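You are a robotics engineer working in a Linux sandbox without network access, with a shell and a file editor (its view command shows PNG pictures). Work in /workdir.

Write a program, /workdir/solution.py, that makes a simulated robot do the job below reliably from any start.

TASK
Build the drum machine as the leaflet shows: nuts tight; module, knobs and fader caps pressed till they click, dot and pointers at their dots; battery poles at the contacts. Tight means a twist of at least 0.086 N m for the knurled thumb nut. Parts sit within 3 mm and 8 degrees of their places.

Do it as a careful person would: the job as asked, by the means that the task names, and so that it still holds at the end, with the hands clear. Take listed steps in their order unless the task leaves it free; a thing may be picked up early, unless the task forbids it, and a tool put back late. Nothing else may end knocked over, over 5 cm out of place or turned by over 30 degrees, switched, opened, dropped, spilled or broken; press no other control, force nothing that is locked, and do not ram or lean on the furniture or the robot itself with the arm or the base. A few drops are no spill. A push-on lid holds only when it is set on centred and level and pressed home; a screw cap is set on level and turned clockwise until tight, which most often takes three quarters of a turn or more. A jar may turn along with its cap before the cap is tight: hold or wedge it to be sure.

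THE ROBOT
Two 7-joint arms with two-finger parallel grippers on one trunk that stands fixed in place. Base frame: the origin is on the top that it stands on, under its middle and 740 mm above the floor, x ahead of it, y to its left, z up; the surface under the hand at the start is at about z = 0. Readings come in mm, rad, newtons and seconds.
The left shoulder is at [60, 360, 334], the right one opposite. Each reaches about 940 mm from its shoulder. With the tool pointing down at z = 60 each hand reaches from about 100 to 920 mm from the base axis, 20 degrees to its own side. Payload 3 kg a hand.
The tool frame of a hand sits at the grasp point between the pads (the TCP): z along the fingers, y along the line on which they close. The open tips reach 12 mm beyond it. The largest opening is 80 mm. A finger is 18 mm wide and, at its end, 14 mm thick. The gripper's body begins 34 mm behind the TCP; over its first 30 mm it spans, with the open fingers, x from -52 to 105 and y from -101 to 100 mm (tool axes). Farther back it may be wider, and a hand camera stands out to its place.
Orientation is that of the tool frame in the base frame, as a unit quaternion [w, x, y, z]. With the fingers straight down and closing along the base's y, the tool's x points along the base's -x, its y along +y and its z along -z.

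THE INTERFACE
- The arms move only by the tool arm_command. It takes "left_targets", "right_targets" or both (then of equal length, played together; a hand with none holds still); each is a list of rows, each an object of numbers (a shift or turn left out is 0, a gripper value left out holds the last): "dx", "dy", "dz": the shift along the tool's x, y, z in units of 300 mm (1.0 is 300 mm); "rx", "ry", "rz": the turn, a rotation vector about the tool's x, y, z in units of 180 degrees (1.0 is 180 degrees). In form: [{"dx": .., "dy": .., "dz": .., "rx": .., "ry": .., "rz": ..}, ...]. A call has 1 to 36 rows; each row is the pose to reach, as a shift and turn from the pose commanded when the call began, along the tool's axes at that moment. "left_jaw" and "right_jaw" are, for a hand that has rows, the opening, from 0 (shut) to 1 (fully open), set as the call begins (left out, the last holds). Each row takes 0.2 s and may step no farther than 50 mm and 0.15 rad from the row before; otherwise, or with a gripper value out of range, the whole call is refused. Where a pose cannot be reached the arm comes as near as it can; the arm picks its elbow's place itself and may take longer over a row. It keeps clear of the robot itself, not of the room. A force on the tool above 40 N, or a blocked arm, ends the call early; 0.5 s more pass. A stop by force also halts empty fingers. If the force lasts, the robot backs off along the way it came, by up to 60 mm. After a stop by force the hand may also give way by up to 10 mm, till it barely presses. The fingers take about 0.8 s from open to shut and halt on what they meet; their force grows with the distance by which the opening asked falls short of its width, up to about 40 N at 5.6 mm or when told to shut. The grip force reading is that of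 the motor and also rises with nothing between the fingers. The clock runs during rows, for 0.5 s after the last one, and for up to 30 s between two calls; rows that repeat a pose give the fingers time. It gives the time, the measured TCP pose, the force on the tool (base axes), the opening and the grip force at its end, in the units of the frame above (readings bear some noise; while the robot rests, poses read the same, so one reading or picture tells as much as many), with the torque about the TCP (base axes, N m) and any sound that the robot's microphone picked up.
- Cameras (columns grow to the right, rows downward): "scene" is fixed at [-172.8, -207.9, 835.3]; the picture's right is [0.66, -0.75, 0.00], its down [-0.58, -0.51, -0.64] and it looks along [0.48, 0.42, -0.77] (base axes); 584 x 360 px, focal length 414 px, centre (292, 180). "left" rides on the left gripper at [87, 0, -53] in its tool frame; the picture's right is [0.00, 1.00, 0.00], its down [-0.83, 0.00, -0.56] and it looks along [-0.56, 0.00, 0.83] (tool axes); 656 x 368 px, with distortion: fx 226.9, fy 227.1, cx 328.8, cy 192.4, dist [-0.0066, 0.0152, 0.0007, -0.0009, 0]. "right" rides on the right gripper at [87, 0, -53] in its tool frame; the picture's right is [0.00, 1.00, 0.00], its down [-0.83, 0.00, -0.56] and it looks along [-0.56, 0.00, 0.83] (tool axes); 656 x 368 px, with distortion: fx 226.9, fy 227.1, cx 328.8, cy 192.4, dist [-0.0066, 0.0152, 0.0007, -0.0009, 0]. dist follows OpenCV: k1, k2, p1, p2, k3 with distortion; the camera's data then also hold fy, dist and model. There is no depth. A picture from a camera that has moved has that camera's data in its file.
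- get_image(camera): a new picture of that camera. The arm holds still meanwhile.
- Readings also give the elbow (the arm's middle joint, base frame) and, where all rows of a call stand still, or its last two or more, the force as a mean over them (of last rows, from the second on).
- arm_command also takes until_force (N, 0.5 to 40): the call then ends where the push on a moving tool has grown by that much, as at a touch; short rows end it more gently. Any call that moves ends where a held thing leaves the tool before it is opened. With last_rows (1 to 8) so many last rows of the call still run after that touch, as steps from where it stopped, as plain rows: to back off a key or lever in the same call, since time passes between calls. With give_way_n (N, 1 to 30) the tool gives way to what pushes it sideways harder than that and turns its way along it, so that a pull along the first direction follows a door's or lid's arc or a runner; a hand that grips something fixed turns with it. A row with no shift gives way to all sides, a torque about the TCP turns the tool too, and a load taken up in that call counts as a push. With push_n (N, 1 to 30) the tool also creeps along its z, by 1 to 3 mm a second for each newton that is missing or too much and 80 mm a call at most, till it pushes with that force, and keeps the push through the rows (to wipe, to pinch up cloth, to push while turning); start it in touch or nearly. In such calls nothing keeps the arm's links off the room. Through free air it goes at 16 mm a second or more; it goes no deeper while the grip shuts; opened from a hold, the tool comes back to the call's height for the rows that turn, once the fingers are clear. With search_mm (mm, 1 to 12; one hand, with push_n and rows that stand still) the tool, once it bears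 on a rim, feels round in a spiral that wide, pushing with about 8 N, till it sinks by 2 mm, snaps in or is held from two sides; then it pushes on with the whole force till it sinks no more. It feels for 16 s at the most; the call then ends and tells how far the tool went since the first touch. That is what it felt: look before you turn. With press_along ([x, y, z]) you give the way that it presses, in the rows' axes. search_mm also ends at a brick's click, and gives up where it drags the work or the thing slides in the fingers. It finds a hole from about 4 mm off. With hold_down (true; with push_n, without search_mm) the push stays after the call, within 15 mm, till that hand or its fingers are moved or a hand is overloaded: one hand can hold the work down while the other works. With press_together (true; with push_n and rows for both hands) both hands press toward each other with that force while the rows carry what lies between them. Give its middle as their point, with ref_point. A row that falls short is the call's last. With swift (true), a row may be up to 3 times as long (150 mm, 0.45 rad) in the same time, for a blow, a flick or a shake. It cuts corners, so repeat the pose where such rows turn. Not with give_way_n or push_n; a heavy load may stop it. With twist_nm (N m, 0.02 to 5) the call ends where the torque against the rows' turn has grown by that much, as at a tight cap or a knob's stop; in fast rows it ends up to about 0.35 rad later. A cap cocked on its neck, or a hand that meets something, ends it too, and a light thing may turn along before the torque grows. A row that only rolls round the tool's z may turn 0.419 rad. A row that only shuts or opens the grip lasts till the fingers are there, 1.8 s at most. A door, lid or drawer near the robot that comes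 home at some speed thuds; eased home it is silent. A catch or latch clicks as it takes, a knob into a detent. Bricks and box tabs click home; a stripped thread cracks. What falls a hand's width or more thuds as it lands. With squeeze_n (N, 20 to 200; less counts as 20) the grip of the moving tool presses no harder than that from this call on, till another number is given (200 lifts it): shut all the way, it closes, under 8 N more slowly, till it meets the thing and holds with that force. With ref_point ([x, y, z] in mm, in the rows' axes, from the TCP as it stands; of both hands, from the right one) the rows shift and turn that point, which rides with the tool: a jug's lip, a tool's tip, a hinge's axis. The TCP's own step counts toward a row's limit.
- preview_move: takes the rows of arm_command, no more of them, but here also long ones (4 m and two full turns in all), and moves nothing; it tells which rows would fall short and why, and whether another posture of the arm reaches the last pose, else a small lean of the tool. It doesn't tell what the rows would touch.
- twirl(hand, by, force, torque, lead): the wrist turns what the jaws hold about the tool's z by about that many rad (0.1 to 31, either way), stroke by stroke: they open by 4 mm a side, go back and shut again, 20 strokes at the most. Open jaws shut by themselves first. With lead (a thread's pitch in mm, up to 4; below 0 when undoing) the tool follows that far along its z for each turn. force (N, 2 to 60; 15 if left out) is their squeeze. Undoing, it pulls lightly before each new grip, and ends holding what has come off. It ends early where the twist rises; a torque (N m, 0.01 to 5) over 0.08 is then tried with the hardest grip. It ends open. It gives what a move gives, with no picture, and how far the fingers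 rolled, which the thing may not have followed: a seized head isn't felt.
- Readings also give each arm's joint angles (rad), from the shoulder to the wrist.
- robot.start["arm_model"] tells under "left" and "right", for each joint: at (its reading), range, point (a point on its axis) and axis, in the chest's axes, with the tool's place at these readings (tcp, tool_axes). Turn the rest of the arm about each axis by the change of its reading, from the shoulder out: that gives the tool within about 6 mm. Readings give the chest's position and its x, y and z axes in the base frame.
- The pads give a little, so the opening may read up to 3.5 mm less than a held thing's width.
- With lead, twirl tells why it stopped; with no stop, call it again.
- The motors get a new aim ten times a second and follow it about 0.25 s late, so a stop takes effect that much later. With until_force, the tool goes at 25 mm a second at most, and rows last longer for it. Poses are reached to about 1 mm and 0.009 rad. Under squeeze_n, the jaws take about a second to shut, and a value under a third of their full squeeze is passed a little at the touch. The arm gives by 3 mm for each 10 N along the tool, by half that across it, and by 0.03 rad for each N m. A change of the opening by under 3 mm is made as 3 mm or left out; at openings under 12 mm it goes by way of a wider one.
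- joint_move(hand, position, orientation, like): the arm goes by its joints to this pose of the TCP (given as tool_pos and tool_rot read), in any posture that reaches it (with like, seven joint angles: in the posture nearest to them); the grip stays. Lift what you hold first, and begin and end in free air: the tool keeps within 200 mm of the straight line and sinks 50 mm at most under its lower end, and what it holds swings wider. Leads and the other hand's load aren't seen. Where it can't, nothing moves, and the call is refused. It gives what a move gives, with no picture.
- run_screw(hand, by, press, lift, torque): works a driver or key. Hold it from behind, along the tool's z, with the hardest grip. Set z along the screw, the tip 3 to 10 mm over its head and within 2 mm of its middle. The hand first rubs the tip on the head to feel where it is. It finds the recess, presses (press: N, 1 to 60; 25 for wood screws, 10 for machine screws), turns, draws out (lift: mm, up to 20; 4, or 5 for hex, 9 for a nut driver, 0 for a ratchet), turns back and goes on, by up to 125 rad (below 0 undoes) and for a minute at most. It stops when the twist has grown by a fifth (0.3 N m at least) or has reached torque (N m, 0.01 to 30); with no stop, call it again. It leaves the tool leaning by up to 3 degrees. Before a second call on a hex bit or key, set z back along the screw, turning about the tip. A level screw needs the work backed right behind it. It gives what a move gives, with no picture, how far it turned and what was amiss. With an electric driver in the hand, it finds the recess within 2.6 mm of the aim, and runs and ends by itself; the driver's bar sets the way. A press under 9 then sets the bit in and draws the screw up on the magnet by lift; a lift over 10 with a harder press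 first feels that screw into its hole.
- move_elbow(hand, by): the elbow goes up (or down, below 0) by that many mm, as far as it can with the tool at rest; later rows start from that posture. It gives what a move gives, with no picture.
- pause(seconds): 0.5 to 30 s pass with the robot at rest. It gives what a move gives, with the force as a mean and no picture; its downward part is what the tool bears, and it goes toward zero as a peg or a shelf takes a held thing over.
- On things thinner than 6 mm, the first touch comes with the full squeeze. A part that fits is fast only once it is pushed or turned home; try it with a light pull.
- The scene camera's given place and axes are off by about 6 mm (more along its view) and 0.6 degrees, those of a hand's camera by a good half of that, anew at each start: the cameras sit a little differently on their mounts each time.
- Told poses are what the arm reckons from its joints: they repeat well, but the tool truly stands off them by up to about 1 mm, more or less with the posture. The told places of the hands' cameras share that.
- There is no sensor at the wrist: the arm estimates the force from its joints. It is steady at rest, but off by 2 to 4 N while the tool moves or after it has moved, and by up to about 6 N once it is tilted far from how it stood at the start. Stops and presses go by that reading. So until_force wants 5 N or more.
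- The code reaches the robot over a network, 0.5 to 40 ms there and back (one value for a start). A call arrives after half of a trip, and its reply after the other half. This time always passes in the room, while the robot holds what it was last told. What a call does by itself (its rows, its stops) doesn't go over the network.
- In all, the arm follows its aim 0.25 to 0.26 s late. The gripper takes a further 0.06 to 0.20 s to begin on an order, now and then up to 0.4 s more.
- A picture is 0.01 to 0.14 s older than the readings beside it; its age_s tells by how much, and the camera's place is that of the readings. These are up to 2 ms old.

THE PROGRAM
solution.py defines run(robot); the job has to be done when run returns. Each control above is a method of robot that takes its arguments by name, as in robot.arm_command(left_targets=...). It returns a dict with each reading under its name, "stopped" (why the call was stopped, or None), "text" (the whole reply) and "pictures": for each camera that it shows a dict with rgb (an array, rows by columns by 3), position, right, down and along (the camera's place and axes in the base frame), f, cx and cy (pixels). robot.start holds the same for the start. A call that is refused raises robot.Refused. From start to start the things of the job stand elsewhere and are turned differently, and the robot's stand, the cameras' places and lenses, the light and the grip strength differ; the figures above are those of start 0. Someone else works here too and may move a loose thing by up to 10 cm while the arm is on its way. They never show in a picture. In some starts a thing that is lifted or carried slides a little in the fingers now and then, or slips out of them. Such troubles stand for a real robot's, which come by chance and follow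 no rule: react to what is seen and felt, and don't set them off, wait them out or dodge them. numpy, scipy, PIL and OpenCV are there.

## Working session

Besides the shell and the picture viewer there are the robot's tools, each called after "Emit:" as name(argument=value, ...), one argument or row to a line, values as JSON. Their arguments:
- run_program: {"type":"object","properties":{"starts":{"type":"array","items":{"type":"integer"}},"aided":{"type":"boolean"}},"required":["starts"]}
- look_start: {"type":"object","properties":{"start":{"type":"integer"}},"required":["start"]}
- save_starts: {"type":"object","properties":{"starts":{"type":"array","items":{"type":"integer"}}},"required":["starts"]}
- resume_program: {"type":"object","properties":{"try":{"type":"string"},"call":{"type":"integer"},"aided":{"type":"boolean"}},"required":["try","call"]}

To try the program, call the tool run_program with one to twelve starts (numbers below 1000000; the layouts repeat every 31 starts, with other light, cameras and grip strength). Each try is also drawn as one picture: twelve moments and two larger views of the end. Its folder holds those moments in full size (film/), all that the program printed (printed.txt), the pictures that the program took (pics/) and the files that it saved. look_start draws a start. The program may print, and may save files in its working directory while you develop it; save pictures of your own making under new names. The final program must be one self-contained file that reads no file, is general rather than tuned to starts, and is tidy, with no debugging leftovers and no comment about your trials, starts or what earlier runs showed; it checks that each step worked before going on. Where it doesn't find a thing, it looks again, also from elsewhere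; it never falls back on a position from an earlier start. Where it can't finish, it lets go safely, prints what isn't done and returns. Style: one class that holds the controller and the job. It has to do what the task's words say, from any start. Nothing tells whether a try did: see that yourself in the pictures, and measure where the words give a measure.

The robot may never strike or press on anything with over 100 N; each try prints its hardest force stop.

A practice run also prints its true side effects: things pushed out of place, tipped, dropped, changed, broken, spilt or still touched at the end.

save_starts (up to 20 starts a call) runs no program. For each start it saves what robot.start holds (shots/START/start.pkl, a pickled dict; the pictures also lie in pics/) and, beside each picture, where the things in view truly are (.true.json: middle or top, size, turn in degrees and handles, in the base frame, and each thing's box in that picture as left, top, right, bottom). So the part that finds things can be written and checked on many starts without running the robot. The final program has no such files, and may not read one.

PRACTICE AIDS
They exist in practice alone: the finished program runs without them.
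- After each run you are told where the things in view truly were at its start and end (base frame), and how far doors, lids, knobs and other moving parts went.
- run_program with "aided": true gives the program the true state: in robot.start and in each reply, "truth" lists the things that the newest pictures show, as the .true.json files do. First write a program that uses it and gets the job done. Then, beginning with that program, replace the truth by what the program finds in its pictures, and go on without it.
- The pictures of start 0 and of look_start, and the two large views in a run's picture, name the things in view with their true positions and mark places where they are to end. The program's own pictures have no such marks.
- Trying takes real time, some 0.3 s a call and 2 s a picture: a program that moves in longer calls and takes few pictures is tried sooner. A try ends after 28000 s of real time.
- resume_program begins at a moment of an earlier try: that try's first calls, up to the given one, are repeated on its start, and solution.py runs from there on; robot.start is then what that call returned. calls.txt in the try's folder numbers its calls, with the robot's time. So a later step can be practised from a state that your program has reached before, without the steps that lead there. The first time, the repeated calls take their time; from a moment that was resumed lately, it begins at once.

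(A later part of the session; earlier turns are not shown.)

```bash
cd /workdir && cat src/30_motion.py src/35_travel.py src/40_vision.py
```

```text
    # ------------------------------------------------------------------ moves

    def _call(self, control, **arguments):
        try:
            self.state = getattr(self.robot, control)(**arguments)
        except self.robot.Refused as refusal:
            raise self.Trouble(f"{control} was refused: {refusal}") from refusal
        self.clicks += any(sound in self.state["text"].partition("heard:")[2] for sound in ("snap", "click"))
        for hand, held in self.held.items():
            if held and (self.state[hand + "_width"] < held.width - 5 or "left the tool" in str(self.state["stopped"])):
                self.held[hand], self.lost = None, SimpleNamespace(thing=held.thing, hand=hand)
                raise self.Trouble(f"the {held.thing.kind} slipped out of the fingers")
        return self.state

    def _play(self, hand, poses, opening=None, **options):
        """Takes a hand through poses in one call, and keeps track of the pose last commanded."""
        start = self.aim[hand]
        rows = []
        for pose in poses:
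            twist = self._between(start, pose).reshape(2, 3) @ start[:3, :3] / [[300.0], [180.0]]
            rows.append(dict(zip(("dx", "dy", "dz", "rx", "ry", "rz"), twist.ravel().tolist())))
        options[hand + "_targets"] = rows
        if opening is not None:
            options[hand + "_jaw"] = float(np.clip(opening / FULL_OPENING, 0, 1))
        reply = self._call("arm_command", **options)
        cut = reply["stopped"] or "push_n" in options or "out of reach" in reply["text"]
        self.aim[hand] = self._tool(hand) if cut else poses[-1]
        return reply

    def _line(self, hand, *corners, step=40.0, rest=1, **options):
        """Moves a hand straight from pose to pose, by so many mm a row, and rests at the last for some rows."""
        poses = []
        for start, end in zip((self.aim[hand], *corners), corners):
            twist = self._between(start, end)
            count = int(np.ceil(max(np.linalg.norm(twist[:3]) / step, np.linalg.norm(twist[3:]) / 7.5, 1)))
            poses += [self._twisted(start, twist * row / count) for row in range(1, count + 1)]
        return self._play(hand, poses + poses[-1:] * rest, **options)

    def _align(self, hand, pose):
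        """Brings a hand level with a pose more closely than one move does, by coming in anew where it is off."""
        for _ in range(8):
            miss = self._between(self._tool(hand), pose)[:2]
            off = np.abs(miss) > 0.25
            if not off.any():
                return
            aim = self._shifted(self.aim[hand], *(0.4 * miss * off))
            self._play(hand, [self._shifted(aim, *(-3.0 * np.sign(miss) * off)), aim, aim])

    def _jaws(self, hand, opening, **options):
        self._play(hand, [self.aim[hand]], opening, **options)
        return self.state[hand + "_width"]

    def _swing(self, hand, pose, joints):
        """Goes by the joints to a pose, in the posture given; tells whether the robot took that on."""
        x, y, z, w = Rotation.from_matrix(pose[:3, :3]).as_quat().tolist()
        try:
            reply = self._call("joint_move", hand=hand, position=pose[:3, 3].tolist(), orientation=[w, x, y, z],
                               like=(joints * self.arms[hand].signs).tolist())
        except self.Trouble:
            return False
        self.aim[hand] = self._tool(hand) if reply["stopped"] else pose
        return True

    # ------------------------------------------------------------------ postures and routes

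    def _reach(self, hand, poses, opening=FULL_OPENING, load=None, ignore=(), other_joints=None, near=None):
        """The best posture in which a hand can go straight through some poses, or None.

        It is given for the last pose, with a cost for strain, tight room and the way from near.
        """
        if any(goal.hand == hand and (np.abs(self._between(goal.pose, poses[-1])) < [25] * 3 + [10] * 3).all()
               for goal in self.barred):
            return None
        joints = self._solve(hand, poses[0])
        joints = joints[(np.abs(joints[:, 2]) < 1.8) & (joints[:, 1] > -0.9)]
        if not len(joints):
            return None
        joints = joints[np.argsort(self._strain(hand, joints))]
        joints = np.vstack([joints[:2], joints[2::4]])[:60]
        cost = np.zeros(len(joints))
        for index, pose in enumerate(poses):
            if index:
                options = self._solve(hand, pose)
                if not len(options):
                    return None
                apart = np.abs(joints[:, None] - options).sum(2)
                joints, cost = options[apart.argmin(1)], np.where(apart.min(1) < 1.3, cost, np.inf)
            middles, radii = self._spheres(hand, joints, opening, load)
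            robot = self._robot_gap(hand, middles, radii, other_joints)
            floor = (middles[..., 2] - radii)[:, :len(ARM_SPHERES)].min(1)
            room = np.minimum(self._room_gap(middles, radii, ignore), floor - 2)
            cost += (self._strain(hand, joints) + 4 * np.maximum(1 - robot / (SWING_GAP + 20), 0) ** 2
                     + 3 * np.maximum(1 - room / 15, 0) ** 2) / len(poses)
            cost[(robot < ROBOT_GAP) | (room < ROOM_GAP)] = np.inf
            if not np.isfinite(cost).any():
                return None
        if near is not None:
            cost += 0.08 * np.abs(joints - near).sum(1)
        return SimpleNamespace(cost=cost.min(), joints=joints[cost.argmin()], pose=poses[-1], hand=hand)

    @staticmethod
    def _cheapest(options):
        return min((option for option in options if option), key=lambda option: option.cost, default=None)

    def _carried(self, hand):
        """The hand's opening, and points in its frame that outline what it holds."""
        held = self.held[hand]
        return self.state[hand + "_width"], held and self._outline(held.thing.kind, held.pose)

    def _outline(self, kind, pose):
        rings = [self._ring(length, width or length, x, y, foot) for length, width, foot, _, x, y, _ in SOLIDS[kind]]
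        return self._apply(pose, np.vstack([self._along(ring, 25.0)[:, :3] for ring in rings] + rings))

    def _leg(self, hand, start, end):
        """The least gaps, to the robot and to the room, on the straight way between two postures."""
        ends = self._chain(hand, [start, end]).tool[:, :3, 3]
        count = int(max(np.abs(end - start).max() / 0.07, np.linalg.norm(ends[1] - ends[0]) / 14, 1)) + 2
        joints = np.linspace(start, end, count)
        middles, radii = self._spheres(hand, joints, *self._carried(hand))
        floor = (middles[..., 2] - radii).min(1)
        tools = self._chain(hand, joints).tool
        astray = np.linalg.norm(tools[:, :3, 3] - np.linspace(*ends, count), axis=1).max()
        tame = astray < 150 and tools[:, 2, 3].min() > ends[:, 2].min() - 30 and tools[:, 2, 2].max() < -0.6
        robot = self._robot_gap(hand, middles, radii).min()
        tame &= robot > SWING_GAP or abs(end[4] - start[4]) < 0.9
        return SimpleNamespace(robot=robot, tame=tame, tools=tools,
                               room=min(self._room_gap(middles, radii).min(), floor.min() - 5))

    def _stopovers(self, hand, start, end, count):
        """Postures with the tool down, scattered along the way between two others."""
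        random = np.random.default_rng(count)
        found = []
        for share in np.clip(random.uniform(-0.25, 1.25, count), 0, 1):
            scatter = random.uniform(0, count / 200)
            joints = start + share * (end - start)
            tool = self._chain(hand, joints).tool[0]
            x, y, yaw = [*tool[:2, 3], self._yaw(tool)] + scatter * random.normal(0, [130, 130, 40])
            height = max(tool[2, 3], 2 * CARRY_HEIGHT * random.uniform(0.6, 1.0)) + 300 * random.uniform() ** 2
            found += self._nearest(hand, self._down(x, y, min(height, 600), yaw), joints + scatter * random.normal(0, 0.4, 7))
        return found

    def _nearest(self, hand, pose, joints):
        """The posture for a pose that is most like another, in a list that is empty if there is none."""
        options = self._solve(hand, pose)
        return list(options[np.argsort(np.abs(options - joints).sum(1) + 0.3 * self._strain(hand, options))[:1]])

    def _exits(self, hand, joints):
        """Postures a little way off from one, and those by which a wrist that is turned over turns back."""
        tool = self._chain(hand, joints).tool[0]
        found = [near for x, y, z in product((-70, 0, 70), (-70, 0, 70), (0, 45))
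                 for near in self._nearest(hand, self._shifted(tool, x, y, z), joints)]
        if abs(joints[4]) > 1.2:
            toward = np.arctan2(*(tool[:2, 3] - self.arms[hand].shoulder[:2])[::-1])
            middle = self.arms[hand].limits[6].mean()
            found += [(toward + turn, 0.1, 0.0, 2.5, np.sign(joints[4]) * 2.75 * share, 0.54 - 1.08 * share,
                       last + (middle - last) * (1 - share) / 2)
                      for turn in (-1.0, -0.5, 0.0, 0.5, 1.0) for share in (0.0, 0.5, 1.0) for last in (joints[6], middle)]
        return found

    def _roomy(self, hand, postures):
        """Those of some postures that have room about them."""
        postures = np.reshape(postures, (-1, 7))
        middles, radii = self._spheres(hand, postures, *self._carried(hand))
        return postures[(self._robot_gap(hand, middles, radii) > ROBOT_GAP + 15) & (self._room_gap(middles, radii) > WAY_GAP)]

    def _route(self, hand, goal):
        """The quickest chain of postures to a goal whose legs are all clear, as (posture, leg)."""
        start = self._joints(hand)
        ends = [self._leg(hand, joints, joints) for joints in (start, goal)]
        nodes = np.array([start, goal])
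        legs = {}
        for count, longest in ((0, np.inf), (50, np.inf), (200, 1.5), (300, 1.2)):
            if count:
                exits = self._exits(hand, start) + self._exits(hand, goal) if len(nodes) == 2 else []
                nodes = np.vstack([nodes, self._roomy(hand, exits + self._stopovers(hand, start, goal, count))])
            places = self._chain(hand, nodes).tool[:, :3, 3]
            spans = np.abs(nodes[:, None] - nodes).max(2)
            costs = 1.0 + spans + 0.002 * np.linalg.norm(places[:, None] - places, axis=2)
            costs[(spans > longest) | (np.abs(nodes[:, None, 4] - nodes[:, 4]) > (1.6 if count else 3.5))] = np.inf
            for _ in range(1 + count):
                before = shortest_path(costs, indices=0, return_predecessors=True)[1]
                if before[1] < 0:
                    break
                chain = [1]
                while chain[0]:
                    chain.insert(0, before[chain[0]])
                pairs = list(zip(chain, chain[1:]))
                for pair in pairs:
                    leg = legs[pair] = legs.get(pair) or self._leg(hand, *nodes[list(pair)])
                    tight = [ends[node] for node in pair if node < 2]
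                    if (not leg.tame or leg.room < min([WAY_GAP] + [end.room - 1.5 for end in tight])
                            or leg.robot < min([ROBOT_GAP + 12] + [end.robot - 3 for end in tight])):
                        costs[pair] = np.inf
                if all(np.isfinite(costs[pair]) for pair in pairs):
                    return [(nodes[pair[1]], legs[pair]) for pair in pairs]
        raise self.Trouble(f"the {hand} hand has no clear way")

    def _travel(self, goal):
        """Takes a hand to a goal as _reach gives it: by the joints, or by rows close to the robot."""
        hand = goal.hand
        try:
            route = self._route(hand, goal.joints)
            self.parked.discard(hand)
            for joints, leg in route:
                pose = goal.pose if joints is route[-1][0] else leg.tools[-1]
                if leg.robot < SWING_GAP or not self._swing(hand, pose, joints):
                    self._follow(hand, [*leg.tools[1:-1], pose])
                self._expect_at(hand, pose)
        except self.Trouble:
            self.barred += [] if self.lost else [goal]
            raise

    def _follow(self, hand, poses):
        """Goes by rows along a dense trail of poses."""
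        rows = [self.aim[hand]]
        for pose, after in zip(poses, poses[1:]):
            step = self._between(rows[-1], after)
            if np.linalg.norm(step[:3]) > 40 or np.linalg.norm(step[3:]) > 8:
                rows.append(pose)
        rows.append(poses[-1])
        rows = [self._twisted(start, self._between(start, end) * share) for start, end in zip(rows, rows[1:])
                for share in ((0.5, 1.0) if np.linalg.norm(self._between(start, end)[3:]) > 8 else (1.0,))]
        for first in range(0, len(rows), 18):
            if self._play(hand, rows[first:first + 18])["stopped"]:
                return

    def _expect_at(self, hand, pose):
        miss = self._between(self._tool(hand), pose)
        if self.state["stopped"] or np.linalg.norm(miss[:3]) > 6 or np.linalg.norm(miss[3:]) > 4:
            raise self.Trouble(f"the {hand} hand did not arrive: {self.state['stopped'] or 'it fell short'}")

    def _rest_posture(self, hand, point):
        """A posture up and out of the way, with the shoulder's slim side turned to a point."""
        arm = self.arms[hand]
        toward = np.arctan2(*(point[:2] - arm.shoulder[:2])[::-1])
        turn = arm.side * np.clip(arm.side * toward, -1.7, 0.3)
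        outward = arm.side * 0.95 - turn
        return np.array([turn, -0.12, outward, 1.1, 0.0, 2.04 + 0.12 * np.cos(outward), 0.0])

    def _park(self, hand, point):
        if hand in self.parked and np.linalg.norm(point[:2] - self.arms[hand].shoulder[:2]) > 480:
            return
        joints = self._rest_posture(hand, point)
        if np.abs(joints - self._joints(hand)).max() > 0.15:
            self._travel(SimpleNamespace(hand=hand, joints=joints, pose=self._chain(hand, joints).tool[0]))
        self.parked.add(hand)

    def _look(self, hand, x, y, height=SURVEY_HEIGHT):
        """A picture from about straight above a point, or None if the camera cannot get there."""
        poses = [self._down(0, 0, 0, yaw, pitch) for yaw in range(0, 360, 30) for pitch in (30, 10)]
        poses = [self._shifted(pose, *([x, y, height] - pose[:3, :3] @ CAMERA)) for pose in poses]
        for pitched in (poses[::2], poses[1::2]):
            goal = self._cheapest(self._reach(hand, [pose], *self._carried(hand), near=self._joints(hand))
                                  for pose in pitched)
            if goal:
                self._travel(goal)
                return self._snap(hand)
        return None

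    # ------------------------------------------------------------------ pictures and model fits

    def _snap(self, camera):
        picture = self.robot.get_image(camera=camera)["pictures"][camera]
        rgb = picture["rgb"].astype(np.float32)
        view = SimpleNamespace(
            camera=camera, rgb=cv2.GaussianBlur(rgb, (0, 0), 0.6),
            light=cv2.GaussianBlur((rgb / 255) ** GAMMA, (0, 0), 0.6),
            centre=np.array(picture["position"], float),
            axes=np.stack([picture["right"], picture["down"], picture["along"]], 1),
            focal=np.array([picture["f"], picture.get("fy", picture["f"])]),
            middle=np.array([picture["cx"], picture["cy"]]),
            dist=np.array(picture.get("dist", np.zeros(5)), float), tool=None, width=0.0)
        if camera in HANDS:
            view.tool, view.width = self._tool(camera), self.state[camera + "_width"]
        return view

    def _eye(self, view, mount=None):
        """Place and axes of a view's camera, corrected by how it sits on its mount."""
        mount = self.mount[view.camera] if mount is None else mount
        return view.centre + view.axes @ mount[:3], view.axes @ cv2.Rodrigues(np.radians(mount[3:]))[0]

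    def _project(self, view, points, mount=None):
        """Pixels of points; those behind or far beside the camera land far outside the picture."""
        centre, axes = self._eye(view, mount)
        local = (np.asarray(points) - centre) @ axes
        depth = np.maximum(local[..., 2], 1.0)
        x, y = local[..., 0] / depth, local[..., 1] / depth
        k1, k2, p1, p2, k3 = view.dist
        square = np.minimum(x * x + y * y, 3.2)
        gain = 1 + square * (k1 + square * (k2 + square * k3))
        near = square < 3.2
        bent = np.stack([x * gain + near * (2 * p1 * x * y + p2 * (square + 2 * x * x)),
                         y * gain + near * (2 * p2 * x * y + p1 * (square + 2 * y * y))], -1)
        return np.clip(bent * view.focal + view.middle, -5000, 5000)

    def _backproject(self, view, pixel, height):
        """The point at a height that a pixel shows."""
        (fx, fy), (cx, cy) = view.focal, view.middle
        lens = np.array([[fx, 0, cx], [0, fy, cy], [0, 0, 1]])
        x, y = cv2.undistortPoints(np.array([[pixel]], float), lens, view.dist)[0, 0]
        centre, axes = self._eye(view)
        ray = axes @ [x, y, 1.0]
        return centre + ray * (height - centre[2]) / min(ray[2], -1e-3)

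    def _paint(self, view, hulls, grow=0):
        """Mask of the pixels covered by convex point sets."""
        mask = np.zeros(view.rgb.shape[:2], np.uint8)
        for points in hulls:
            pixels = cv2.convexHull(np.round(self._project(view, points) * 8).astype(np.int32))
            cv2.fillConvexPoly(mask, pixels, 1, shift=3)
        if grow:
            mask = cv2.dilate(mask, np.ones((2 * grow + 1,) * 2, np.uint8))
        return mask > 0

    def _hulls(self, kind, pose, shapes=SOLIDS):
        return [self._apply(pose, self._corners(solid)) for solid in shapes[kind]]

    def _finger_mask(self, view):
        """Pixels hidden by the camera's own fingers."""
        if view.tool is None:
            return np.zeros(view.rgb.shape[:2], bool)
        pieces = [[(9, 0, 12), (9, 14, 12), (9, 0, -5), (9, 14, -5)],
                  [(9, 8, -5), (9, 15, -5), (11, 10, -22), (11, 27, -22), (11, 10, -45), (11, 27, -45)]]
        return self._paint(view, [
            self._apply(view.tool, [(face * x, side * (y + view.width / 2), z)
                                    for x, y, z in piece for face in (1, -1)])
            for piece in pieces for side in (1, -1)], grow=3)

    @staticmethod
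    def _sample(image, pixels):
        pixels = np.asarray(pixels, np.float32)
        return cv2.remap(image, pixels[..., 0], pixels[..., 1], cv2.INTER_LINEAR,
                         borderMode=cv2.BORDER_REPLICATE)

    @staticmethod
    def _lookup(mask, pixels, outside):
        """A mask's values at pixels, and a given value at or beyond the picture's border."""
        column, row = np.moveaxis(np.round(pixels).astype(int), -1, 0)
        within = (column > 2) & (column < mask.shape[1] - 3) & (row > 2) & (row < mask.shape[0] - 3)
        return np.where(within, mask[row * within, column * within], outside)

    def _across(self, view, poses, edges, mount=None):
        """The pixels of a model's edge points in one or many poses, and the ways along and out of the edges."""
        pixels, ahead = (self._project(view, points @ np.swapaxes(poses[..., :3, :3], -1, -2) + poses[..., None, :3, 3], mount)
                         for points in (edges[:, :3], edges[:, :3] + 0.2 * edges[:, 3:]))
        way = (ahead - pixels) / (np.linalg.norm(ahead - pixels, axis=-1, keepdims=True) + 1e-9)
        return pixels, way, way[..., ::-1] * [-1, 1]

    def _hunt(self, shots, pose, ways, turns=(0,)):
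        """The pose, shifted by some multiples of given ways and turned, that puts its edges on the strongest steps."""
        shifts = np.array([np.sum(parts, 0) for parts in product(*(np.outer(counts, way) for way, counts in ways))])
        best = -np.inf, pose
        for turn in turns:
            poses = np.tile(pose @ self._pose(yaw=turn), (len(shifts), 1, 1))
            poses[:, :3, 3] += shifts
            scores = np.zeros(len(poses))
            for view, image, edges, hidden in shots:
                pixels, _, out = self._across(view, poses, edges(pose))
                inner, outer = (self._sample(image, pixels + side * out) ** (1 / GAMMA) for side in (-1, 1))
                step = np.linalg.norm(inner - outer, axis=2) if image.ndim == 3 else np.maximum(inner - outer, 0)
                scores += np.where(self._lookup(hidden, pixels, True), 0.15, np.sqrt(np.minimum(step, 0.25))).sum(1)
            best = max(best, (scores.max(), poses[scores.argmax()]), key=lambda pair: pair[0])
        return best[1]

    def _edge_hits(self, view, image, pose, edges, reach, hidden, mount):
        """Searches across each model edge for the step in the picture that belongs to it.

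        In an image of one channel the inner side has to be the brighter one; in a colour image
        the step is sought between the colours on its two sides.
        """
        pixels, way, out = self._across(view, pose, edges, mount)
        offsets = np.arange(-reach - 1.5, reach + 1.51, 0.25)
        across = pixels[:, None] + offsets[:, None] * out[:, None]
        profile = sum(self._sample(image, across + step * way[:, None]) for step in (-1, 0, 1)) / 3
        level = profile.reshape(len(profile), -1).mean(1) + 0.004
        profile = (profile.T * 255 / GAMMA * level ** (1 / GAMMA - 1)).T
        if profile.ndim == 3:
            contrast = profile[:, :4].mean(1) - profile[:, -4:].mean(1)
            contrast /= np.linalg.norm(contrast, axis=1, keepdims=True) + 1e-6
            profile = np.einsum("nkc,nc->nk", profile, contrast)
        fall = profile[:, :-8] - profile[:, 8:]
        best = fall.argmax(1)
        peak = np.clip(best, 2, fall.shape[1] - 3)
        before, top, after = (fall[np.arange(len(peak)), peak + step] for step in (-2, 0, 2))
        offset = offsets[4 + peak] + 0.25 * (before - after) / np.minimum(before - 2 * top + after, -1e-3)
        visible = ~self._lookup(hidden, pixels, True)
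        return SimpleNamespace(edges=edges, pixels=pixels + offset[:, None] * out, out=out, visible=visible,
                               good=visible & (best == peak) & (top > 7))

    def _fit(self, shots, pose, freedoms, reaches, mount=None, stiffness=0.0):
        """Fits a pose, and a camera's mount if one is given, to the edges in some pictures.

        A shot is (view, image, function giving the model's edges for a pose, hidden pixels), and
        the freedoms are twists. Returns the pose, the mount and the share of edges that match.
        """
        freedoms = np.array(freedoms, float).reshape(-1, 6)
        count = len(freedoms)
        values = np.zeros(count + (0 if mount is None else 6))
        prior = np.r_[np.full(count, stiffness), [0.1] * 3, [1.0] * 3][:len(values)] + 1e-3

        def unpack(values):
            return (self._twisted(pose, values[:count] @ freedoms),
                    None if mount is None else mount + values[count:])

        def misses(values):
            placed, seat = unpack(values)
            return np.concatenate([
                ((self._project(shot[0], self._apply(placed, hit.edges[hit.good, :3]), seat)
                  - hit.pixels[hit.good]) * hit.out[hit.good]).sum(1) for shot, hit in zip(shots, hits)])

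        for reach in reaches:
            placed, seat = unpack(values)
            hits = [self._edge_hits(view, image, placed, edges(placed), reach, hidden, seat)
                    for view, image, edges, hidden in shots]
            for _ in range(3):
                miss = misses(values)
                slope = np.stack([(misses(values + step) - miss) / 0.01 for step in 0.01 * np.eye(len(values))], 1)
                weight = 1 / (1 + (miss / max(0.5, reach / 4)) ** 2)
                values = values - np.linalg.solve((slope.T * weight) @ slope + np.diag(prior),
                                                  (slope.T * weight) @ miss + prior * values)
        matched = int((np.abs(misses(values)) < 1.0).sum())
        placed, seat = unpack(values)
        return SimpleNamespace(pose=placed, mount=seat, matched=matched,
                               share=matched / max(1, sum(hit.visible.sum() for hit in hits)))
```

```bash
cd /workdir && cat src/45_case.py src/48_find.py src/50_survey.py
```

```text
    # ------------------------------------------------------------------ models to fit

    def _part_shots(self, view, kind):
        """Shots of a part: of its top's rim, which no shadow blurs, and of its mark."""
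        hidden = self._finger_mask(view)
        if kind == "plate":
            return [(view, view.light.min(2), lambda pose: self._plate_edges(view, pose), hidden)]
        rim = self._rim(SOLIDS[kind][0], 1.5)
        shots = [(view, view.light, lambda pose: rim, hidden)]
        if kind in MARKS:
            mark = MARKS[kind]
            edges = self._along(self._ring(*mark.shape)[::mark.sign], 0.7, margin=0.3 * bool(mark.shape[1]))
            edges = edges[edges[:, 1] < 7.5] if kind == "knob" else edges
            shots.append((view, view.light[..., mark.channel].copy(), lambda pose: edges, hidden))
        return shots

    def _rim(self, solid, spacing):
        """Edge points round the top of a solid, half way over its rounded edge."""
        length, width, _, top, x, y, radius = solid
        ring = self._ring(length - 0.6 * radius, width and width - 0.6 * radius, x, y, top - 0.3 * radius)
        return self._along(ring, spacing, margin=(radius + 0.5) * bool(width))

    def _plate_edges(self, view, pose):
        """The plate's printed dots, and those edges of its face that hide their own walls."""
        top = SOLIDS["plate"][0][3]
        openings = [self._ring(32.2, 32.2, x, y, top) for x, y in SWITCHES]
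        openings += [self._ring(5.3, 60.3, x, 0.0, top) for x, _ in STEMS]
        rows = np.vstack([self._along(self._ring(*SOLIDS["plate"][0][:2], z=top), 4.0, margin=2.0)]
                         + [self._along(ring[::-1], 2.5, margin=1.0) for ring in openings]
                         + [self._along(self._ring(8.4, 0, x, y, top)[::-1], 2.0) for x, y in SHAFTS])
        toward = self._apply(np.linalg.inv(pose), self._eye(view)[0]) - rows[:, :3]
        rows = rows[toward[:, 0] * rows[:, 4] < toward[:, 1] * rows[:, 3]]
        return np.vstack([rows] + [self._along(self._ring(4.1, 0, x, 82.75, top)[::-2], 2.0) for x, _ in SHAFTS])

    def _board_edges(self):
        """Outlines of the bright things on the case's board."""
        rings = [self._ring(15.7, 15.7, x, y, 30.3) for x, y in SWITCHES]
        rings += [self._ring(9.4, 71.4, x, 0.0, 32.7) for x, _ in STEMS]
        rings.append(self._ring(37.6, 17.7, *SOCKET, 21.6))
        straight = [self._along(ring, 3.0, margin=2.0) for ring in rings]
        round_ = [self._along(self._ring(15.1, 0, x, y, 30.3), 3.0) for x, y in SHAFTS]
        return np.vstack(straight + round_)

    def _case_shots(self, view, hide=()):
        """Shots of the case's face as it is by now, the board or the plate, and of its cheeks."""
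        fitted = [hull for step in self.done if step.kind != "plate" for hull in self._hulls(step.kind, self._seat(step))]
        hidden = self._finger_mask(view) | self._paint(view, [*hide, *fitted], grow=2)
        rims = np.vstack([self._rim(solid, 5.0) for solid in SOLIDS["case"]])
        cheeks = view, view.light, lambda pose: rims, hidden
        for step in self.done:
            if step.kind == "plate":
                return [(view, view.light.min(2), lambda pose: self._plate_edges(
                    view, pose @ self._pose(*step.seat)) + [*step.seat, 0, 0, 0], hidden), cheeks]
        board = self._board_edges()
        return [(view, view.light[..., 0].copy(), lambda pose: board, hidden), cheeks]

    def _seat(self, step, turn=0.0):
        return self.case.pose @ self._pose(*step.seat, turn)
    # ------------------------------------------------------------------ finding things

    def _tint(self, view):
        """Adds to a view how its pixels differ from the table: in red, in blue and in brightness.

        The three are logarithms, and the first two, taken against green, give hue and saturation.
        """
        if hasattr(view, "tint"):
            return view
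        logs = np.log(view.rgb + 6)
        tint = np.dstack([logs[..., 0] - logs[..., 1], logs[..., 2] - logs[..., 1], logs.mean(2)])
        if view.camera not in self.table_tint:
            counts, reds, blues = np.histogram2d(tint[..., 0].ravel(), tint[..., 1].ravel(), 40,
                                                 [(-0.35, 0.02), (-0.6, -0.1)])
            red, blue = np.unravel_index(ndimage.gaussian_filter(counts, 1.5).argmax(), counts.shape)
            like = np.hypot(tint[..., 0] - reds[red], tint[..., 1] - blues[blue]) < 0.07
            self.table_tint[view.camera] = np.median(tint[like], 0)
        view.tint = tint = tint - self.table_tint[view.camera]
        view.fingers = self._finger_mask(view)
        like = np.hypot(tint[..., 0], tint[..., 1]) < 0.09
        if like.mean() > 0.1:
            tint[..., 2] -= np.median(tint[like, 2])
        cast = np.minimum(tint[..., :2] @ SHADOW_CAST, -0.24 * tint[..., 2]).clip(0, 0.3)
        tint[..., :2] -= cast[..., None] * SHADOW_CAST
        view.saturation = np.hypot(tint[..., 0], tint[..., 1])
        view.hue = np.degrees(np.arctan2(tint[..., 1], tint[..., 0]))
        view.table = (view.saturation < 0.09) & (np.abs(tint[..., 2] + 0.3) < 0.95) & ~view.fingers
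        view.table = cv2.medianBlur(view.table.astype(np.uint8), 3) > 0
        return view

    def _coloured(self, view, colour):
        if colour == "black":
            return (view.saturation < 0.3) & (view.tint[..., 2] < -0.25) & ~view.table & ~view.fingers
        low, high, least = COLOURS[colour]
        mask = ((view.hue - low) % 360 < high - low) & (view.saturation > least) & ~view.fingers
        return mask & ~self._coloured(view, "red") if colour == "orange" else mask

    def _blobs(self, view, colour):
        """The patches of a colour, each with its convex outline and the share of table around it."""
        size = int(np.clip(2 * view.focal[0] / view.centre[2], 1, 4))
        kernel = cv2.getStructuringElement(cv2.MORPH_ELLIPSE, (2 * size + 1,) * 2)
        mask = cv2.morphologyEx(self._coloured(view, colour).astype(np.uint8), cv2.MORPH_CLOSE, kernel)
        mask = cv2.morphologyEx(mask, cv2.MORPH_OPEN, cv2.getStructuringElement(cv2.MORPH_CROSS, (3, 3)))
        for contour in cv2.findContours(mask, cv2.RETR_LIST, cv2.CHAIN_APPROX_SIMPLE)[0]:
            hull = cv2.convexHull(contour)[:, 0].astype(np.float32)
            area = cv2.contourArea(hull)
            if area > 14 and -cv2.contourArea(contour, oriented=True) > 0.6 * area:
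                moments = cv2.moments(hull)
                middle = np.array([moments["m10"], moments["m01"]]) / moments["m00"]
                rim = self._along(np.c_[hull - middle, np.zeros(len(hull))], 2.0)[:, :2]
                rim += rim / np.linalg.norm(rim, axis=1, keepdims=True) * (2.5 + size)
                free = self._lookup(view.table, middle + rim, False).mean()
                yield SimpleNamespace(hull=hull, area=area, middle=middle, free=free)

    def _match(self, view, blob, kind, level=0.0):
        """The pose in which a part that stands at some level covers a patch best, and how well."""
        corners = np.vstack([self._corners(solid) for solid in SOLIDS[kind]])
        inside = corners.mean(0)
        place = self._backproject(view, blob.middle, level + inside[2])
        best = 0.0, None
        for yaw in range(0, SYMMETRY[kind] or 1, 6):
            pose = self._pose(yaw=yaw)
            pose[:3, 3] = place - pose[:3, :3] @ inside
            hull = cv2.convexHull(self._project(view, self._apply(pose, corners)).astype(np.float32))
            area = cv2.contourArea(hull)
            if not 0.35 < blob.area / max(area, 1) < 2.2:
                break
            common = cv2.intersectConvexConvex(hull, blob.hull)[0]
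            best = max(best, (common / (area + blob.area - common), pose), key=lambda pair: pair[0])
        return best

    def _sightings(self, view, sorts=STOCK):
        """The small parts that a view shows on the table."""
        self._tint(view)
        case = self._paint(view, self._hulls("case", self.case.pose, BULK))
        found = []
        for colour in sorted({colour for _, colour in sorts}):
            for blob in self._blobs(view, colour):
                if self._lookup(case, blob.middle, False):
                    continue
                for kind in [kind for kind, own in sorts if own == colour and blob.free > 0.3]:
                    cover, pose = self._match(view, blob, kind)
                    if cover > 0.45:
                        found.append(SimpleNamespace(kind=kind, colour=colour, pose=pose, view=view,
                                                     score=cover * min(1.0, 0.3 + blob.free)))
        return found

    def _parts_in(self, views, sorts=STOCK):
        """The small parts that several views agree on, the surest first."""
        sightings = sorted((seen for view in views for seen in self._sightings(view, sorts)),
                           key=lambda seen: -seen.score)
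        parts = []
        while sightings:
            part = sightings[0]
            same = [seen for seen in sightings if self._sort(seen) == self._sort(part) and self._apart(seen, part) < 16]
            sightings = [seen for seen in sightings if not any(seen is other for other in same)]
            weights = [seen.score * (seen.view.centre[2] / np.linalg.norm(seen.view.centre - seen.pose[:3, 3])) ** 4
                       for seen in same]
            place = np.average([seen.pose[:3, 3] for seen in same], 0, weights)
            part = SimpleNamespace(kind=part.kind, colour=part.colour, pose=same[np.argmax(weights)].pose.copy(),
                                   score=sum(seen.score for seen in same))
            part.pose[:3, 3] = place
            for view in views:
                pixel = self._project(view, place + [0, 0, 8])
                if not any(seen.view is view for seen in same) and not self._lookup(view.fingers, pixel, True):
                    part.score -= 0.6 if self._lookup(view.table, pixel, False) else 0.2
            parts.append(part)
        kept = []
        for part in sorted(parts, key=lambda part: -part.score - (part.kind == "battery")):
            if part.score > 0.3 and all(self._distance(other, part.pose[:3, 3]) > 6 for other in kept):
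                kept.append(part)
        return kept

    @staticmethod
    def _sort(part):
        return part.kind, part.colour

    @staticmethod
    def _apart(one, other):
        return np.linalg.norm(one.pose[:2, 3] - other.pose[:2, 3])

    def _grid(self, height):
        """The middles of the map's cells, at a height."""
        cells = np.moveaxis(np.indices(MAP_SHAPE), 0, -1) * MAP_CELL + MAP_CORNER
        return np.dstack([cells, np.full(MAP_SHAPE, height)])

    def _rectangles(self, views, length, width, height, count):
        """The poses in which a rectangle at some height best fills a gap in the table that views show."""
        grid = self._grid(height)
        pixels = [self._project(self._tint(view), grid) for view in views]
        table = np.any([self._lookup(view.table, at, False) for view, at in zip(views, pixels)], 0)
        seen = np.any([~self._lookup(view.fingers, at, True) for view, at in zip(views, pixels)], 0)
        filled = np.where(table, -1.0, seen).astype(np.float32)
        around = np.moveaxis(np.indices((71, 71)) - 35, 0, -1) * MAP_CELL
        yaws = np.arange(0, 180, 3)
        scores = []
        for yaw in yaws:
            out = (np.abs(around @ self._pose(yaw=yaw)[:2, :2]) - [length / 2, width / 2]).max(2)
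            kernel = np.where(out < -20, 0.15, np.clip(-out / 5, -1, 1) * (out < 15)).astype(np.float32)
            scores.append(cv2.filter2D(filled, -1, kernel / np.abs(kernel).sum()))
        best = np.max(scores, 0)
        peaks = np.argwhere((best == ndimage.maximum_filter(best, 9)) & (best > 0.3))
        peaks = sorted(map(tuple, peaks), key=lambda cell: -best[cell])[:count]
        return [self._pose(*grid[cell][:2], 0.0, yaws[np.argmax(scores, 0)[cell]]) for cell in peaks]

    def _find_large(self, kind, views):
        """The empty case or the loose plate: the best fit among the gaps of its size, or None."""
        length, width, height = (234.0, 186.0, 30.0) if kind == "case" else (208.0, 180.0, 3.0)
        fits = []
        for guess in self._rectangles(views, length, width, height, 4):
            showing = sorted(views, key=lambda view: -self._showing(view, guess))[:2]
            for view in showing:
                shots = self._case_shots(view) if kind == "case" else self._part_shots(view, kind)
                fits += [self._fit(shots, guess @ self._pose(yaw=yaw), ON_TABLE, (7, 5, 3, 2, 2)) for yaw in (0, 180)]
        best = max(fits, key=lambda fit: fit.share * fit.matched, default=None)
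        return best and best.share > 0.45 and SimpleNamespace(kind=kind, colour="cream", pose=best.pose, score=best.share)

    def _showing(self, view, pose):
        """How much of a large thing a view shows, and how squarely."""
        points = self._apply(pose, [(x, y, 20) for x in range(-100, 101, 40) for y in range(-80, 81, 40)])
        shown = ~self._lookup(self._tint(view).fingers, self._project(view, points), True)
        return shown.mean() ** 2 * view.centre[2] / np.linalg.norm(view.centre - pose[:3, 3])

    def _carve(self, views):
        """Takes out of the map all that lies on or above the lines of sight to the bare table."""
        for view in views:
            patches = ndimage.label(ndimage.binary_erosion(self._tint(view).table, np.ones((3, 3))))[0]
            bare = (patches > 0) & (np.bincount(patches.ravel())[patches] > 2500)
            cells = np.argwhere(self.solid)
            points = np.c_[cells[:, 1:] * MAP_CELL + MAP_CORNER, MAP_LEVELS[cells[:, 0]]]
            passed = self._lookup(bare, self._project(view, points), False) & (points[:, 2] < view.centre[2] - 30)
            self.solid[tuple(cells[passed].T)] = False
            self.solid = np.logical_and.accumulate(self.solid)
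        ground = self._grid(0.0)
        depths = np.flatnonzero((~self.solid[0]).sum(1) >= 12)
        self.wall = max(self.wall, ground[depths.max(initial=0), 0, 0])
        own = ground[..., 0] < 60
        for arm in self.arms.values():
            own |= np.linalg.norm(ground[..., :2] - arm.shoulder[:2], axis=2) < 100
        self.solid[:, own | (np.linalg.norm(ground, axis=2) < 90)] = False
        for thing in self._things():
            small = thing.kind in SYMMETRY
            covered = self._distance(thing, ground) < (14 if small else 22)
            if small and self.solid[MAP_LEVELS == 30][0][covered].sum() > (self._distance(thing, ground + [0, 0, 8]) < 3).sum():
                covered &= ~self.solid[MAP_LEVELS == 70][0]
            self.solid[:, covered] = False
        self._slope_leaflets(ground[..., 0])
        for level, solid in zip(self.distances, self.solid):
            level[:] = (cv2.distanceTransform((~solid).astype(np.uint8), cv2.DIST_L2, 5) - 0.5) * MAP_CELL


    def _slope_leaflets(self, depth):
        """Cuts the map back to the leaning faces of the leaflets, known by their long, straight feet."""
        before_wall = self.solid[0, depth[:, 0] < self.wall - 45]
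        fronts = depth[np.maximum(len(before_wall) - np.logical_and.accumulate(before_wall[::-1]).sum(0), 0), 0]
        places, counts = np.unique(fronts[(fronts > 300) & (fronts < self.wall - 100)], return_counts=True)
        if counts.max(initial=0) > 20:
            foot = places[counts.argmax()]
            along = ndimage.binary_closing(np.abs(fronts - foot) <= 15, np.ones(12))
            along = ndimage.binary_opening(along, np.ones(30))
            face = (depth - foot + 5) / np.tan(np.radians(LEAFLET_LEAN))
            self.solid[(MAP_LEVELS[:, None, None] > np.maximum(face - 5, 0)) & (depth > foot - 16) & along] = False
    # ------------------------------------------------------------------ survey

    def _rise(self):
        """Takes both hands from where they start to a height that clears all that stands about."""
        for hand in HANDS:
            x, _, z = self.aim[hand][:3, 3]
            self._line(hand, self._shifted(self.aim[hand], x=min(0, 590 - x), z=max(0, 370 - z)), rest=0)

    def _take_over(self, hand, point):
        """Gets the other arm out of the way of work at a point."""
        self._park(self._other(hand), point)

    def _survey(self):
        """Maps the room, finds the kit and calibrates both cameras."""
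        self._rise()
        views = []
        for hand in HANDS:
            self._take_over(hand, np.array([320.0, 60.0]))
            views += filter(None, [self._look(hand, x, y) for x, y in SURVEY_SPOTS[hand]])
        self.case = self._find_large("case", views)
        if not self.case:
            raise self.Trouble("the case is not to be seen")
        self._carve(views)
        for hand in reversed(HANDS):
            self._calibrate(hand, [view for view in views if view.camera == hand])
        self.loose = list(filter(None, [self._find_large("plate", views)]))
        for part in self._parts_in(views):
            if sum(self._sort(part) == self._sort(other) for other in self.loose) < STOCK[self._sort(part)]:
                self.loose.append(part)
        self.solid[:] = True
        self._carve(views)

    def _calibrate(self, hand, views):
        """Finds how a hand's camera sits on its mount, from several sides of the empty case."""
        self._take_over(hand, self.case.pose[:3, 3])
        views = [view for view in views if self._showing(view, self.case.pose) > 0.4]
        goals = []
        for yaw in range(0, 360, 45):
            for x, y in [(0, 0), (60, 0), (-60, 0), (0, 50), (0, -50)]:
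                goal = self._reach(hand, [self.case.pose @ self._down(x, y, 115, yaw)], near=self._joints(hand))
                if goal:
                    goal.cost += np.hypot(x, y) / 100
                    goals.append(goal)
        for _ in range(2):
            goal = self._cheapest(goals)
            if not goal:
                raise self.Trouble(f"the {hand} camera cannot get over the case")
            self._travel(goal)
            self._settle(hand)
            views.append(self._snap(hand))
            for other in goals:
                other.cost += 3 * (1 + goal.pose[:3, 0] @ other.pose[:3, 0])
        shots = [self._case_shots(view)[0] for view in views]
        rough = self._fit(shots[:-2] or shots, self.case.pose, ON_TABLE, (7, 5, 3, 2), np.zeros(6))
        fit = self._fit(shots, rough.pose, ON_TABLE, (12, 8, 6, 4, 3, 2, 2), rough.mount)
        if fit.share < 0.5:
            raise self.Trouble(f"the {hand} camera's pictures of the case do not agree")
        self.case.pose, self.mount[hand] = fit.pose, fit.mount

    def _settle(self, hand):
        self._play(hand, [self.aim[hand]])
```

```bash
cd /workdir && cat src/55_plan.py src/60_watch.py
```

```text
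    # ------------------------------------------------------------------ plans

    def _grip(self, kind, yaw, lean=0.0):
        """A tool pose on a part, in the part's frame."""
        height = HANDLING[kind].tips + 5 * np.cos(np.radians(lean)) + 9 * abs(np.sin(np.radians(lean)))
        middle = HANDLE if kind == "plate" else (0.0, 0.0)
        return self._down(*middle, height, yaw, lean) @ self._pose(z=5 - TIP)

    @staticmethod
    def _span(kind, grip):
        """The width of a part between the fingers."""
        length, width = SOLIDS[kind][kind == "plate"][:2]
        return np.abs(grip[:2, 1]) @ [length, width] if width else length

    def _dip(self, hand, pose, foot, opening, ignore, near=None):
        """The goal from which a hand goes straight down to a pose, where its part's foot is that high."""
        for top in (CARRY_HEIGHT, LOW_CARRY_HEIGHT):
            poses = [self._raised(pose, share * (top - foot)) for share in (0.0, 0.5, 1.0)]
            goal = self._reach(hand, poses, opening, ignore=ignore, near=near,
                               other_joints=self._rest_posture(self._other(hand), pose[:3, 3]))
            if goal or np.linalg.norm(pose[:2, 3] - self.arms[hand].shoulder[:2]) > 300:
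                return goal
        return None

    def _raised(self, pose, height):
        """A tool pose drawn up by some height, and back a little if the tool leans."""
        return self._shifted(pose, *(-height * pose[:2, 2]), height)

    def _picks(self, hand, part, yaws, leans=(0,), ignore=()):
        """The ways in which a hand can take a part."""
        picks = []
        for yaw, lean in product(yaws, leans):
            grip = self._grip(part.kind, yaw, lean)
            opening = self._span(part.kind, grip) + 2 * GRIP_ROOM
            pick = self._dip(hand, part.pose @ grip, part.pose[2, 3], opening, [part, *ignore], self._joints(hand))
            if pick:
                askew = 2.0 * bool(SYMMETRY.get(part.kind) and yaw % 90)
                vars(pick).update(part=part, yaw=yaw, lean=lean, grip=grip, opening=opening,
                                  cost=pick.cost + abs(lean) / 15 + askew)
                picks.append(pick)
        return picks

    def _seatings(self, hand, step):
        """The ways in which a hand can bring a part to a step's seat: the one that it holds, or any."""
        way, held = HANDLING[step.kind], self.held[hand]
        beside = step.kind == "pad" and any(
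            other.seat[1:] == step.seat[1:] and abs(other.seat[0] - step.seat[0]) < 50 for other in self.done)
        if held:
            grips = [self._pose(yaw=turn) @ np.linalg.inv(held.pose) for turn in range(0, 360, way.turn)]
        else:
            grips = [self._grip(step.kind, yaw) for yaw in way.grips]
        seatings = []
        for grip in grips:
            if beside and abs(grip[0, 1]) > 0.5:
                continue
            seating = self._dip(hand, self._seat(step) @ grip, step.seat[2], self._span(step.kind, grip) + way.free,
                                [self.case], self._joints(hand) if held else None)
            if seating and step.kind == "nut":
                back, on = self._stroke(hand, seating.joints, self._rest_posture(self._other(hand), seating.pose[:3, 3]))
                seating.cost += 400 / (back + on) - on / 400 if back + on >= 60 and on >= 30 else np.inf
            if seating and np.isfinite(seating.cost):
                seating.grip, seating.yaw = grip, round(self._yaw(grip))
                seatings.append(seating)
        return seatings

    def _stroke(self, hand, joints, other_joints=None):
        """By how many degrees a hand in some posture can roll anticlockwise and clockwise."""
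        rolls = np.arange(-260, 261, 5)
        sweep = joints + np.outer(np.radians(rolls), np.eye(7)[6])
        middles, radii = self._spheres(hand, sweep, 30.0)
        limits = self.arms[hand].limits[6]
        clear = ((self._robot_gap(hand, middles, radii, other_joints) > ROBOT_GAP + 4)
                 & (self._room_gap(middles, radii, [self.case]) > 8)
                 & (np.abs(sweep[:, 6] - limits.mean()) < np.ptp(limits) / 2 - 0.6))
        stretches = ndimage.label(clear | (rolls == 0))[0]
        window = rolls[stretches == stretches[rolls == 0]]
        return -window[0], window[-1]

    def _plan(self, parts, step, seatings, ignore=()):
        """The cheapest way to take one of some parts straight to a step's seat, or None."""
        way = HANDLING[step.kind]
        return self._cheapest(
            SimpleNamespace(pick=pick, seating=seating, spot=None,
                            cost=pick.cost + seating.cost + 0.3 * np.abs(pick.joints - seating.joints).sum()
                            + (hand in self.parked) - getattr(part, "measured", False))
            for hand in HANDS if seatings[hand] for part in parts
            for pick in self._picks(hand, part, way.grips, ignore=ignore)
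            for seating in seatings[hand] if (seating.yaw - pick.yaw) % way.turn == 0)

    def _spots(self, part, yaw, hands):
        """Free places on the table for a part, the handiest first for some hands."""
        places = np.array(list(product(range(140, 560, 20), range(-600, 701, 20), [0.0])))
        outline = self._outline(part.kind, self._pose(yaw=yaw)) * [1, 1, 0]
        points = places[:, None] + np.vstack([outline, outline / 2, outline[:1] * 0]) + [0, 0, 3]
        radii = np.zeros(points.shape[1])
        bases = np.vstack([self._base_spheres(hand) for hand in HANDS])
        room = np.minimum(self._room_gap(points, radii, [part]), self._gap(points, radii, bases))
        cost = np.linalg.norm(places - part.pose[:3, 3], axis=1) - 3 * np.minimum(room, 60)
        for hand in HANDS:
            reach = np.linalg.norm(places[:, :2] - self.arms[hand].shoulder[:2], axis=1)
            cost += 3 * np.maximum(320 - reach, (reach - 730) * (hand in hands)).clip(0)
        cost += 3 * np.maximum(220 - np.linalg.norm(places, axis=1), 0)
        cost[room < (8 if part.kind == "plate" else 28)] = np.inf
        return [self._pose(*places[index], yaw) for index in np.argsort(cost)[:30:5] if np.isfinite(cost[index])]

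    def _relay_plan(self, parts, step, seatings):
        """A way to set one of some parts down where it can be taken straight to a step's seat, or None."""
        yaws = range(0, 360, 30 if step.kind in ("nut", "knob", "pad") else 90)
        picks = [pick for hand in HANDS for part in parts
                 for pick in self._picks(hand, part, yaws, (0, -15, 15, -28, 30, 48))]
        finisher = self._cheapest(seatings["left"] + seatings["right"]).hand
        for pick, turn in product(sorted(picks, key=lambda pick: pick.cost)[:5], (0, 30, -30, 90, -90, 180)):
            relays = []
            for spot in self._spots(pick.part, self._yaw(pick.part.pose) + turn, (pick.hand, finisher)):
                drop = self._dip(pick.hand, spot @ pick.grip, 0.0, pick.opening, [pick.part], pick.joints)
                plan = drop and self._plan([SimpleNamespace(kind=step.kind, pose=spot)], step, seatings, [pick.part])
                if plan:
                    relays.append(SimpleNamespace(pick=pick, drop=drop, spot=spot, cost=drop.cost + plan.cost
                                                  + 0.3 * np.abs(drop.joints - pick.joints).sum()))
            if relays:
                return self._cheapest(relays)
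        return None

    # ------------------------------------------------------------------ keeping track

    def _missing(self, sort):
        """How many parts of a sort are not accounted for."""
        known = self.loose + self.done + [held.thing for held in self.held.values() if held]
        return STOCK.get(sort, 1) - sum(self._sort(thing) == sort for thing in known)

    def _update(self, view):
        """Brings the small parts' places up to date with a picture: someone may have moved one."""
        def plain(part):
            pixel = self._project(view, part.pose[:3, 3] + [0, 0, 8])
            steep = np.linalg.norm(view.centre - part.pose[:3, 3]) < 2 * view.centre[2]
            return steep and not self._lookup(view.fingers, pixel, True)

        seen = list(filter(plain, self._parts_in([view])))
        for part in [part for part in self.loose if part.kind != "plate" and plain(part)]:
            same = [other for other in seen if self._sort(other) == self._sort(part) and self._apart(other, part) < 16]
            seen = [other for other in seen if self._distance(part, other.pose[:3, 3]) > 6
                    and not any(other is one for one in same)]
            if same and self._apart(same[0], part) > 3:
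                part.pose, part.measured = self._alike(part.kind, same[0].pose, part.pose), False
            elif not same and self._lookup(view.table, self._project(view, part.pose[:3, 3] + [0, 0, 8]), False):
                self._forget(part)
        self.loose += [part for part in seen if part.score > 0.6 and self._missing(self._sort(part)) > -1
                       and self._missing(self._sort(part)) + sum(self._sort(other) == self._sort(part) for other in self.loose)]

    def _forget(self, part):
        self.loose = [other for other in self.loose if other is not part]

    def _alike(self, kind, pose, like):
        """Of the poses that are all one for a kind of part, the one turned most like another."""
        turn = HANDLING[kind].turn if kind != "nut" else 1e-3
        return pose @ self._pose(yaw=turn * np.round((self._yaw(like) - self._yaw(pose)) / turn))

    def _locate(self, view, kind, pose, ways, turn):
        """Fits a small part to a picture: shifted along some ways by some steps, and turned within a range."""
        shots = self._part_shots(view, kind)
        turn *= kind != "nut"
        pose = self._hunt(shots, pose, ways, np.arange(-turn / 2, turn / 2 + 1, 4))
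        freedoms = [(*way, 0, 0, 0) for way, _ in ways] + [(0, 0, 0, *30 * pose[:3, 2])] * bool(turn)
        fit = self._fit(shots, pose, freedoms, (2, 1.5), stiffness=0.3)
        if kind in MARKS and kind != "battery":
            fine = self._fit(shots[1:], fit.pose, freedoms, (1.5, 1.5), stiffness=3.0)
            fit.pose, fit.share = fine.pose, min(fit.share + 0.2, fine.share)
        return fit

    def _measure(self, view, part):
        """Finds just how a part lies, or forgets it if it is not where it was thought to be."""
        if part.kind == "plate":
            fit = self._fit(self._part_shots(view, "plate"), part.pose, ON_TABLE, (7, 5, 3, 2))
        else:
            ways = [(way, np.arange(-8, 9)) for way in np.eye(3)[:2]]
            fit = self._locate(view, part.kind, part.pose, ways, HANDLING[part.kind].turn)
        if fit.share < 0.5:
            self._forget(part)
            raise self.Trouble(f"the {part.colour} {part.kind} is no longer there")
        part.pose, part.measured = fit.pose, True

    def _track_case(self, view, hide=()):
        """Finds just how the case stands, for the hand that took a picture over it; gives how far it moved."""
        shots = self._case_shots(view, hide)
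        fit = self._fit(shots, self.case.pose, ON_TABLE, (6, 4, 2, 2))
        if fit.share < 0.4:
            self._find_case(view.camera)
            return np.inf
        if any(step.kind == "plate" for step in self.done):
            fit = self._fit(shots[:1], fit.pose, ON_TABLE, (2, 2), stiffness=2.0)
        moved = np.abs(self._between(self.case.pose, fit.pose)).max()
        self.case.pose = fit.pose
        return moved

    def _find_case(self, hand):
        """Looks for the case from high above, near its last place."""
        x, y = self.case.pose[:2, 3]
        for dx, dy in ((0, 0), (80, -80), (80, 80)):
            view = self._look(hand, x + dx, y + dy)
            case = view and self._find_large("case", [view])
            if case:
                self.case.pose = case.pose
                return
        raise self.Trouble("the case is not to be seen")

    def _search(self, sort, first=()):
        """Looks for a missing part of some sort: from some spots first, then all over the table."""
        spots = [*first, *((hand, *spot) for hand in sorted(HANDS, key=self.parked.__contains__)
                           for spot in SURVEY_SPOTS[hand])]
        for hand, *spot in spots:
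            self._take_over(hand, np.array(spot))
            view = self._look(hand, *spot)
            if view and sort[0] == "plate":
                self.loose += filter(None, [self._find_large("plate", [view])])
            elif view:
                self._update(view)
            if self._missing(sort) <= 0:
                return
```

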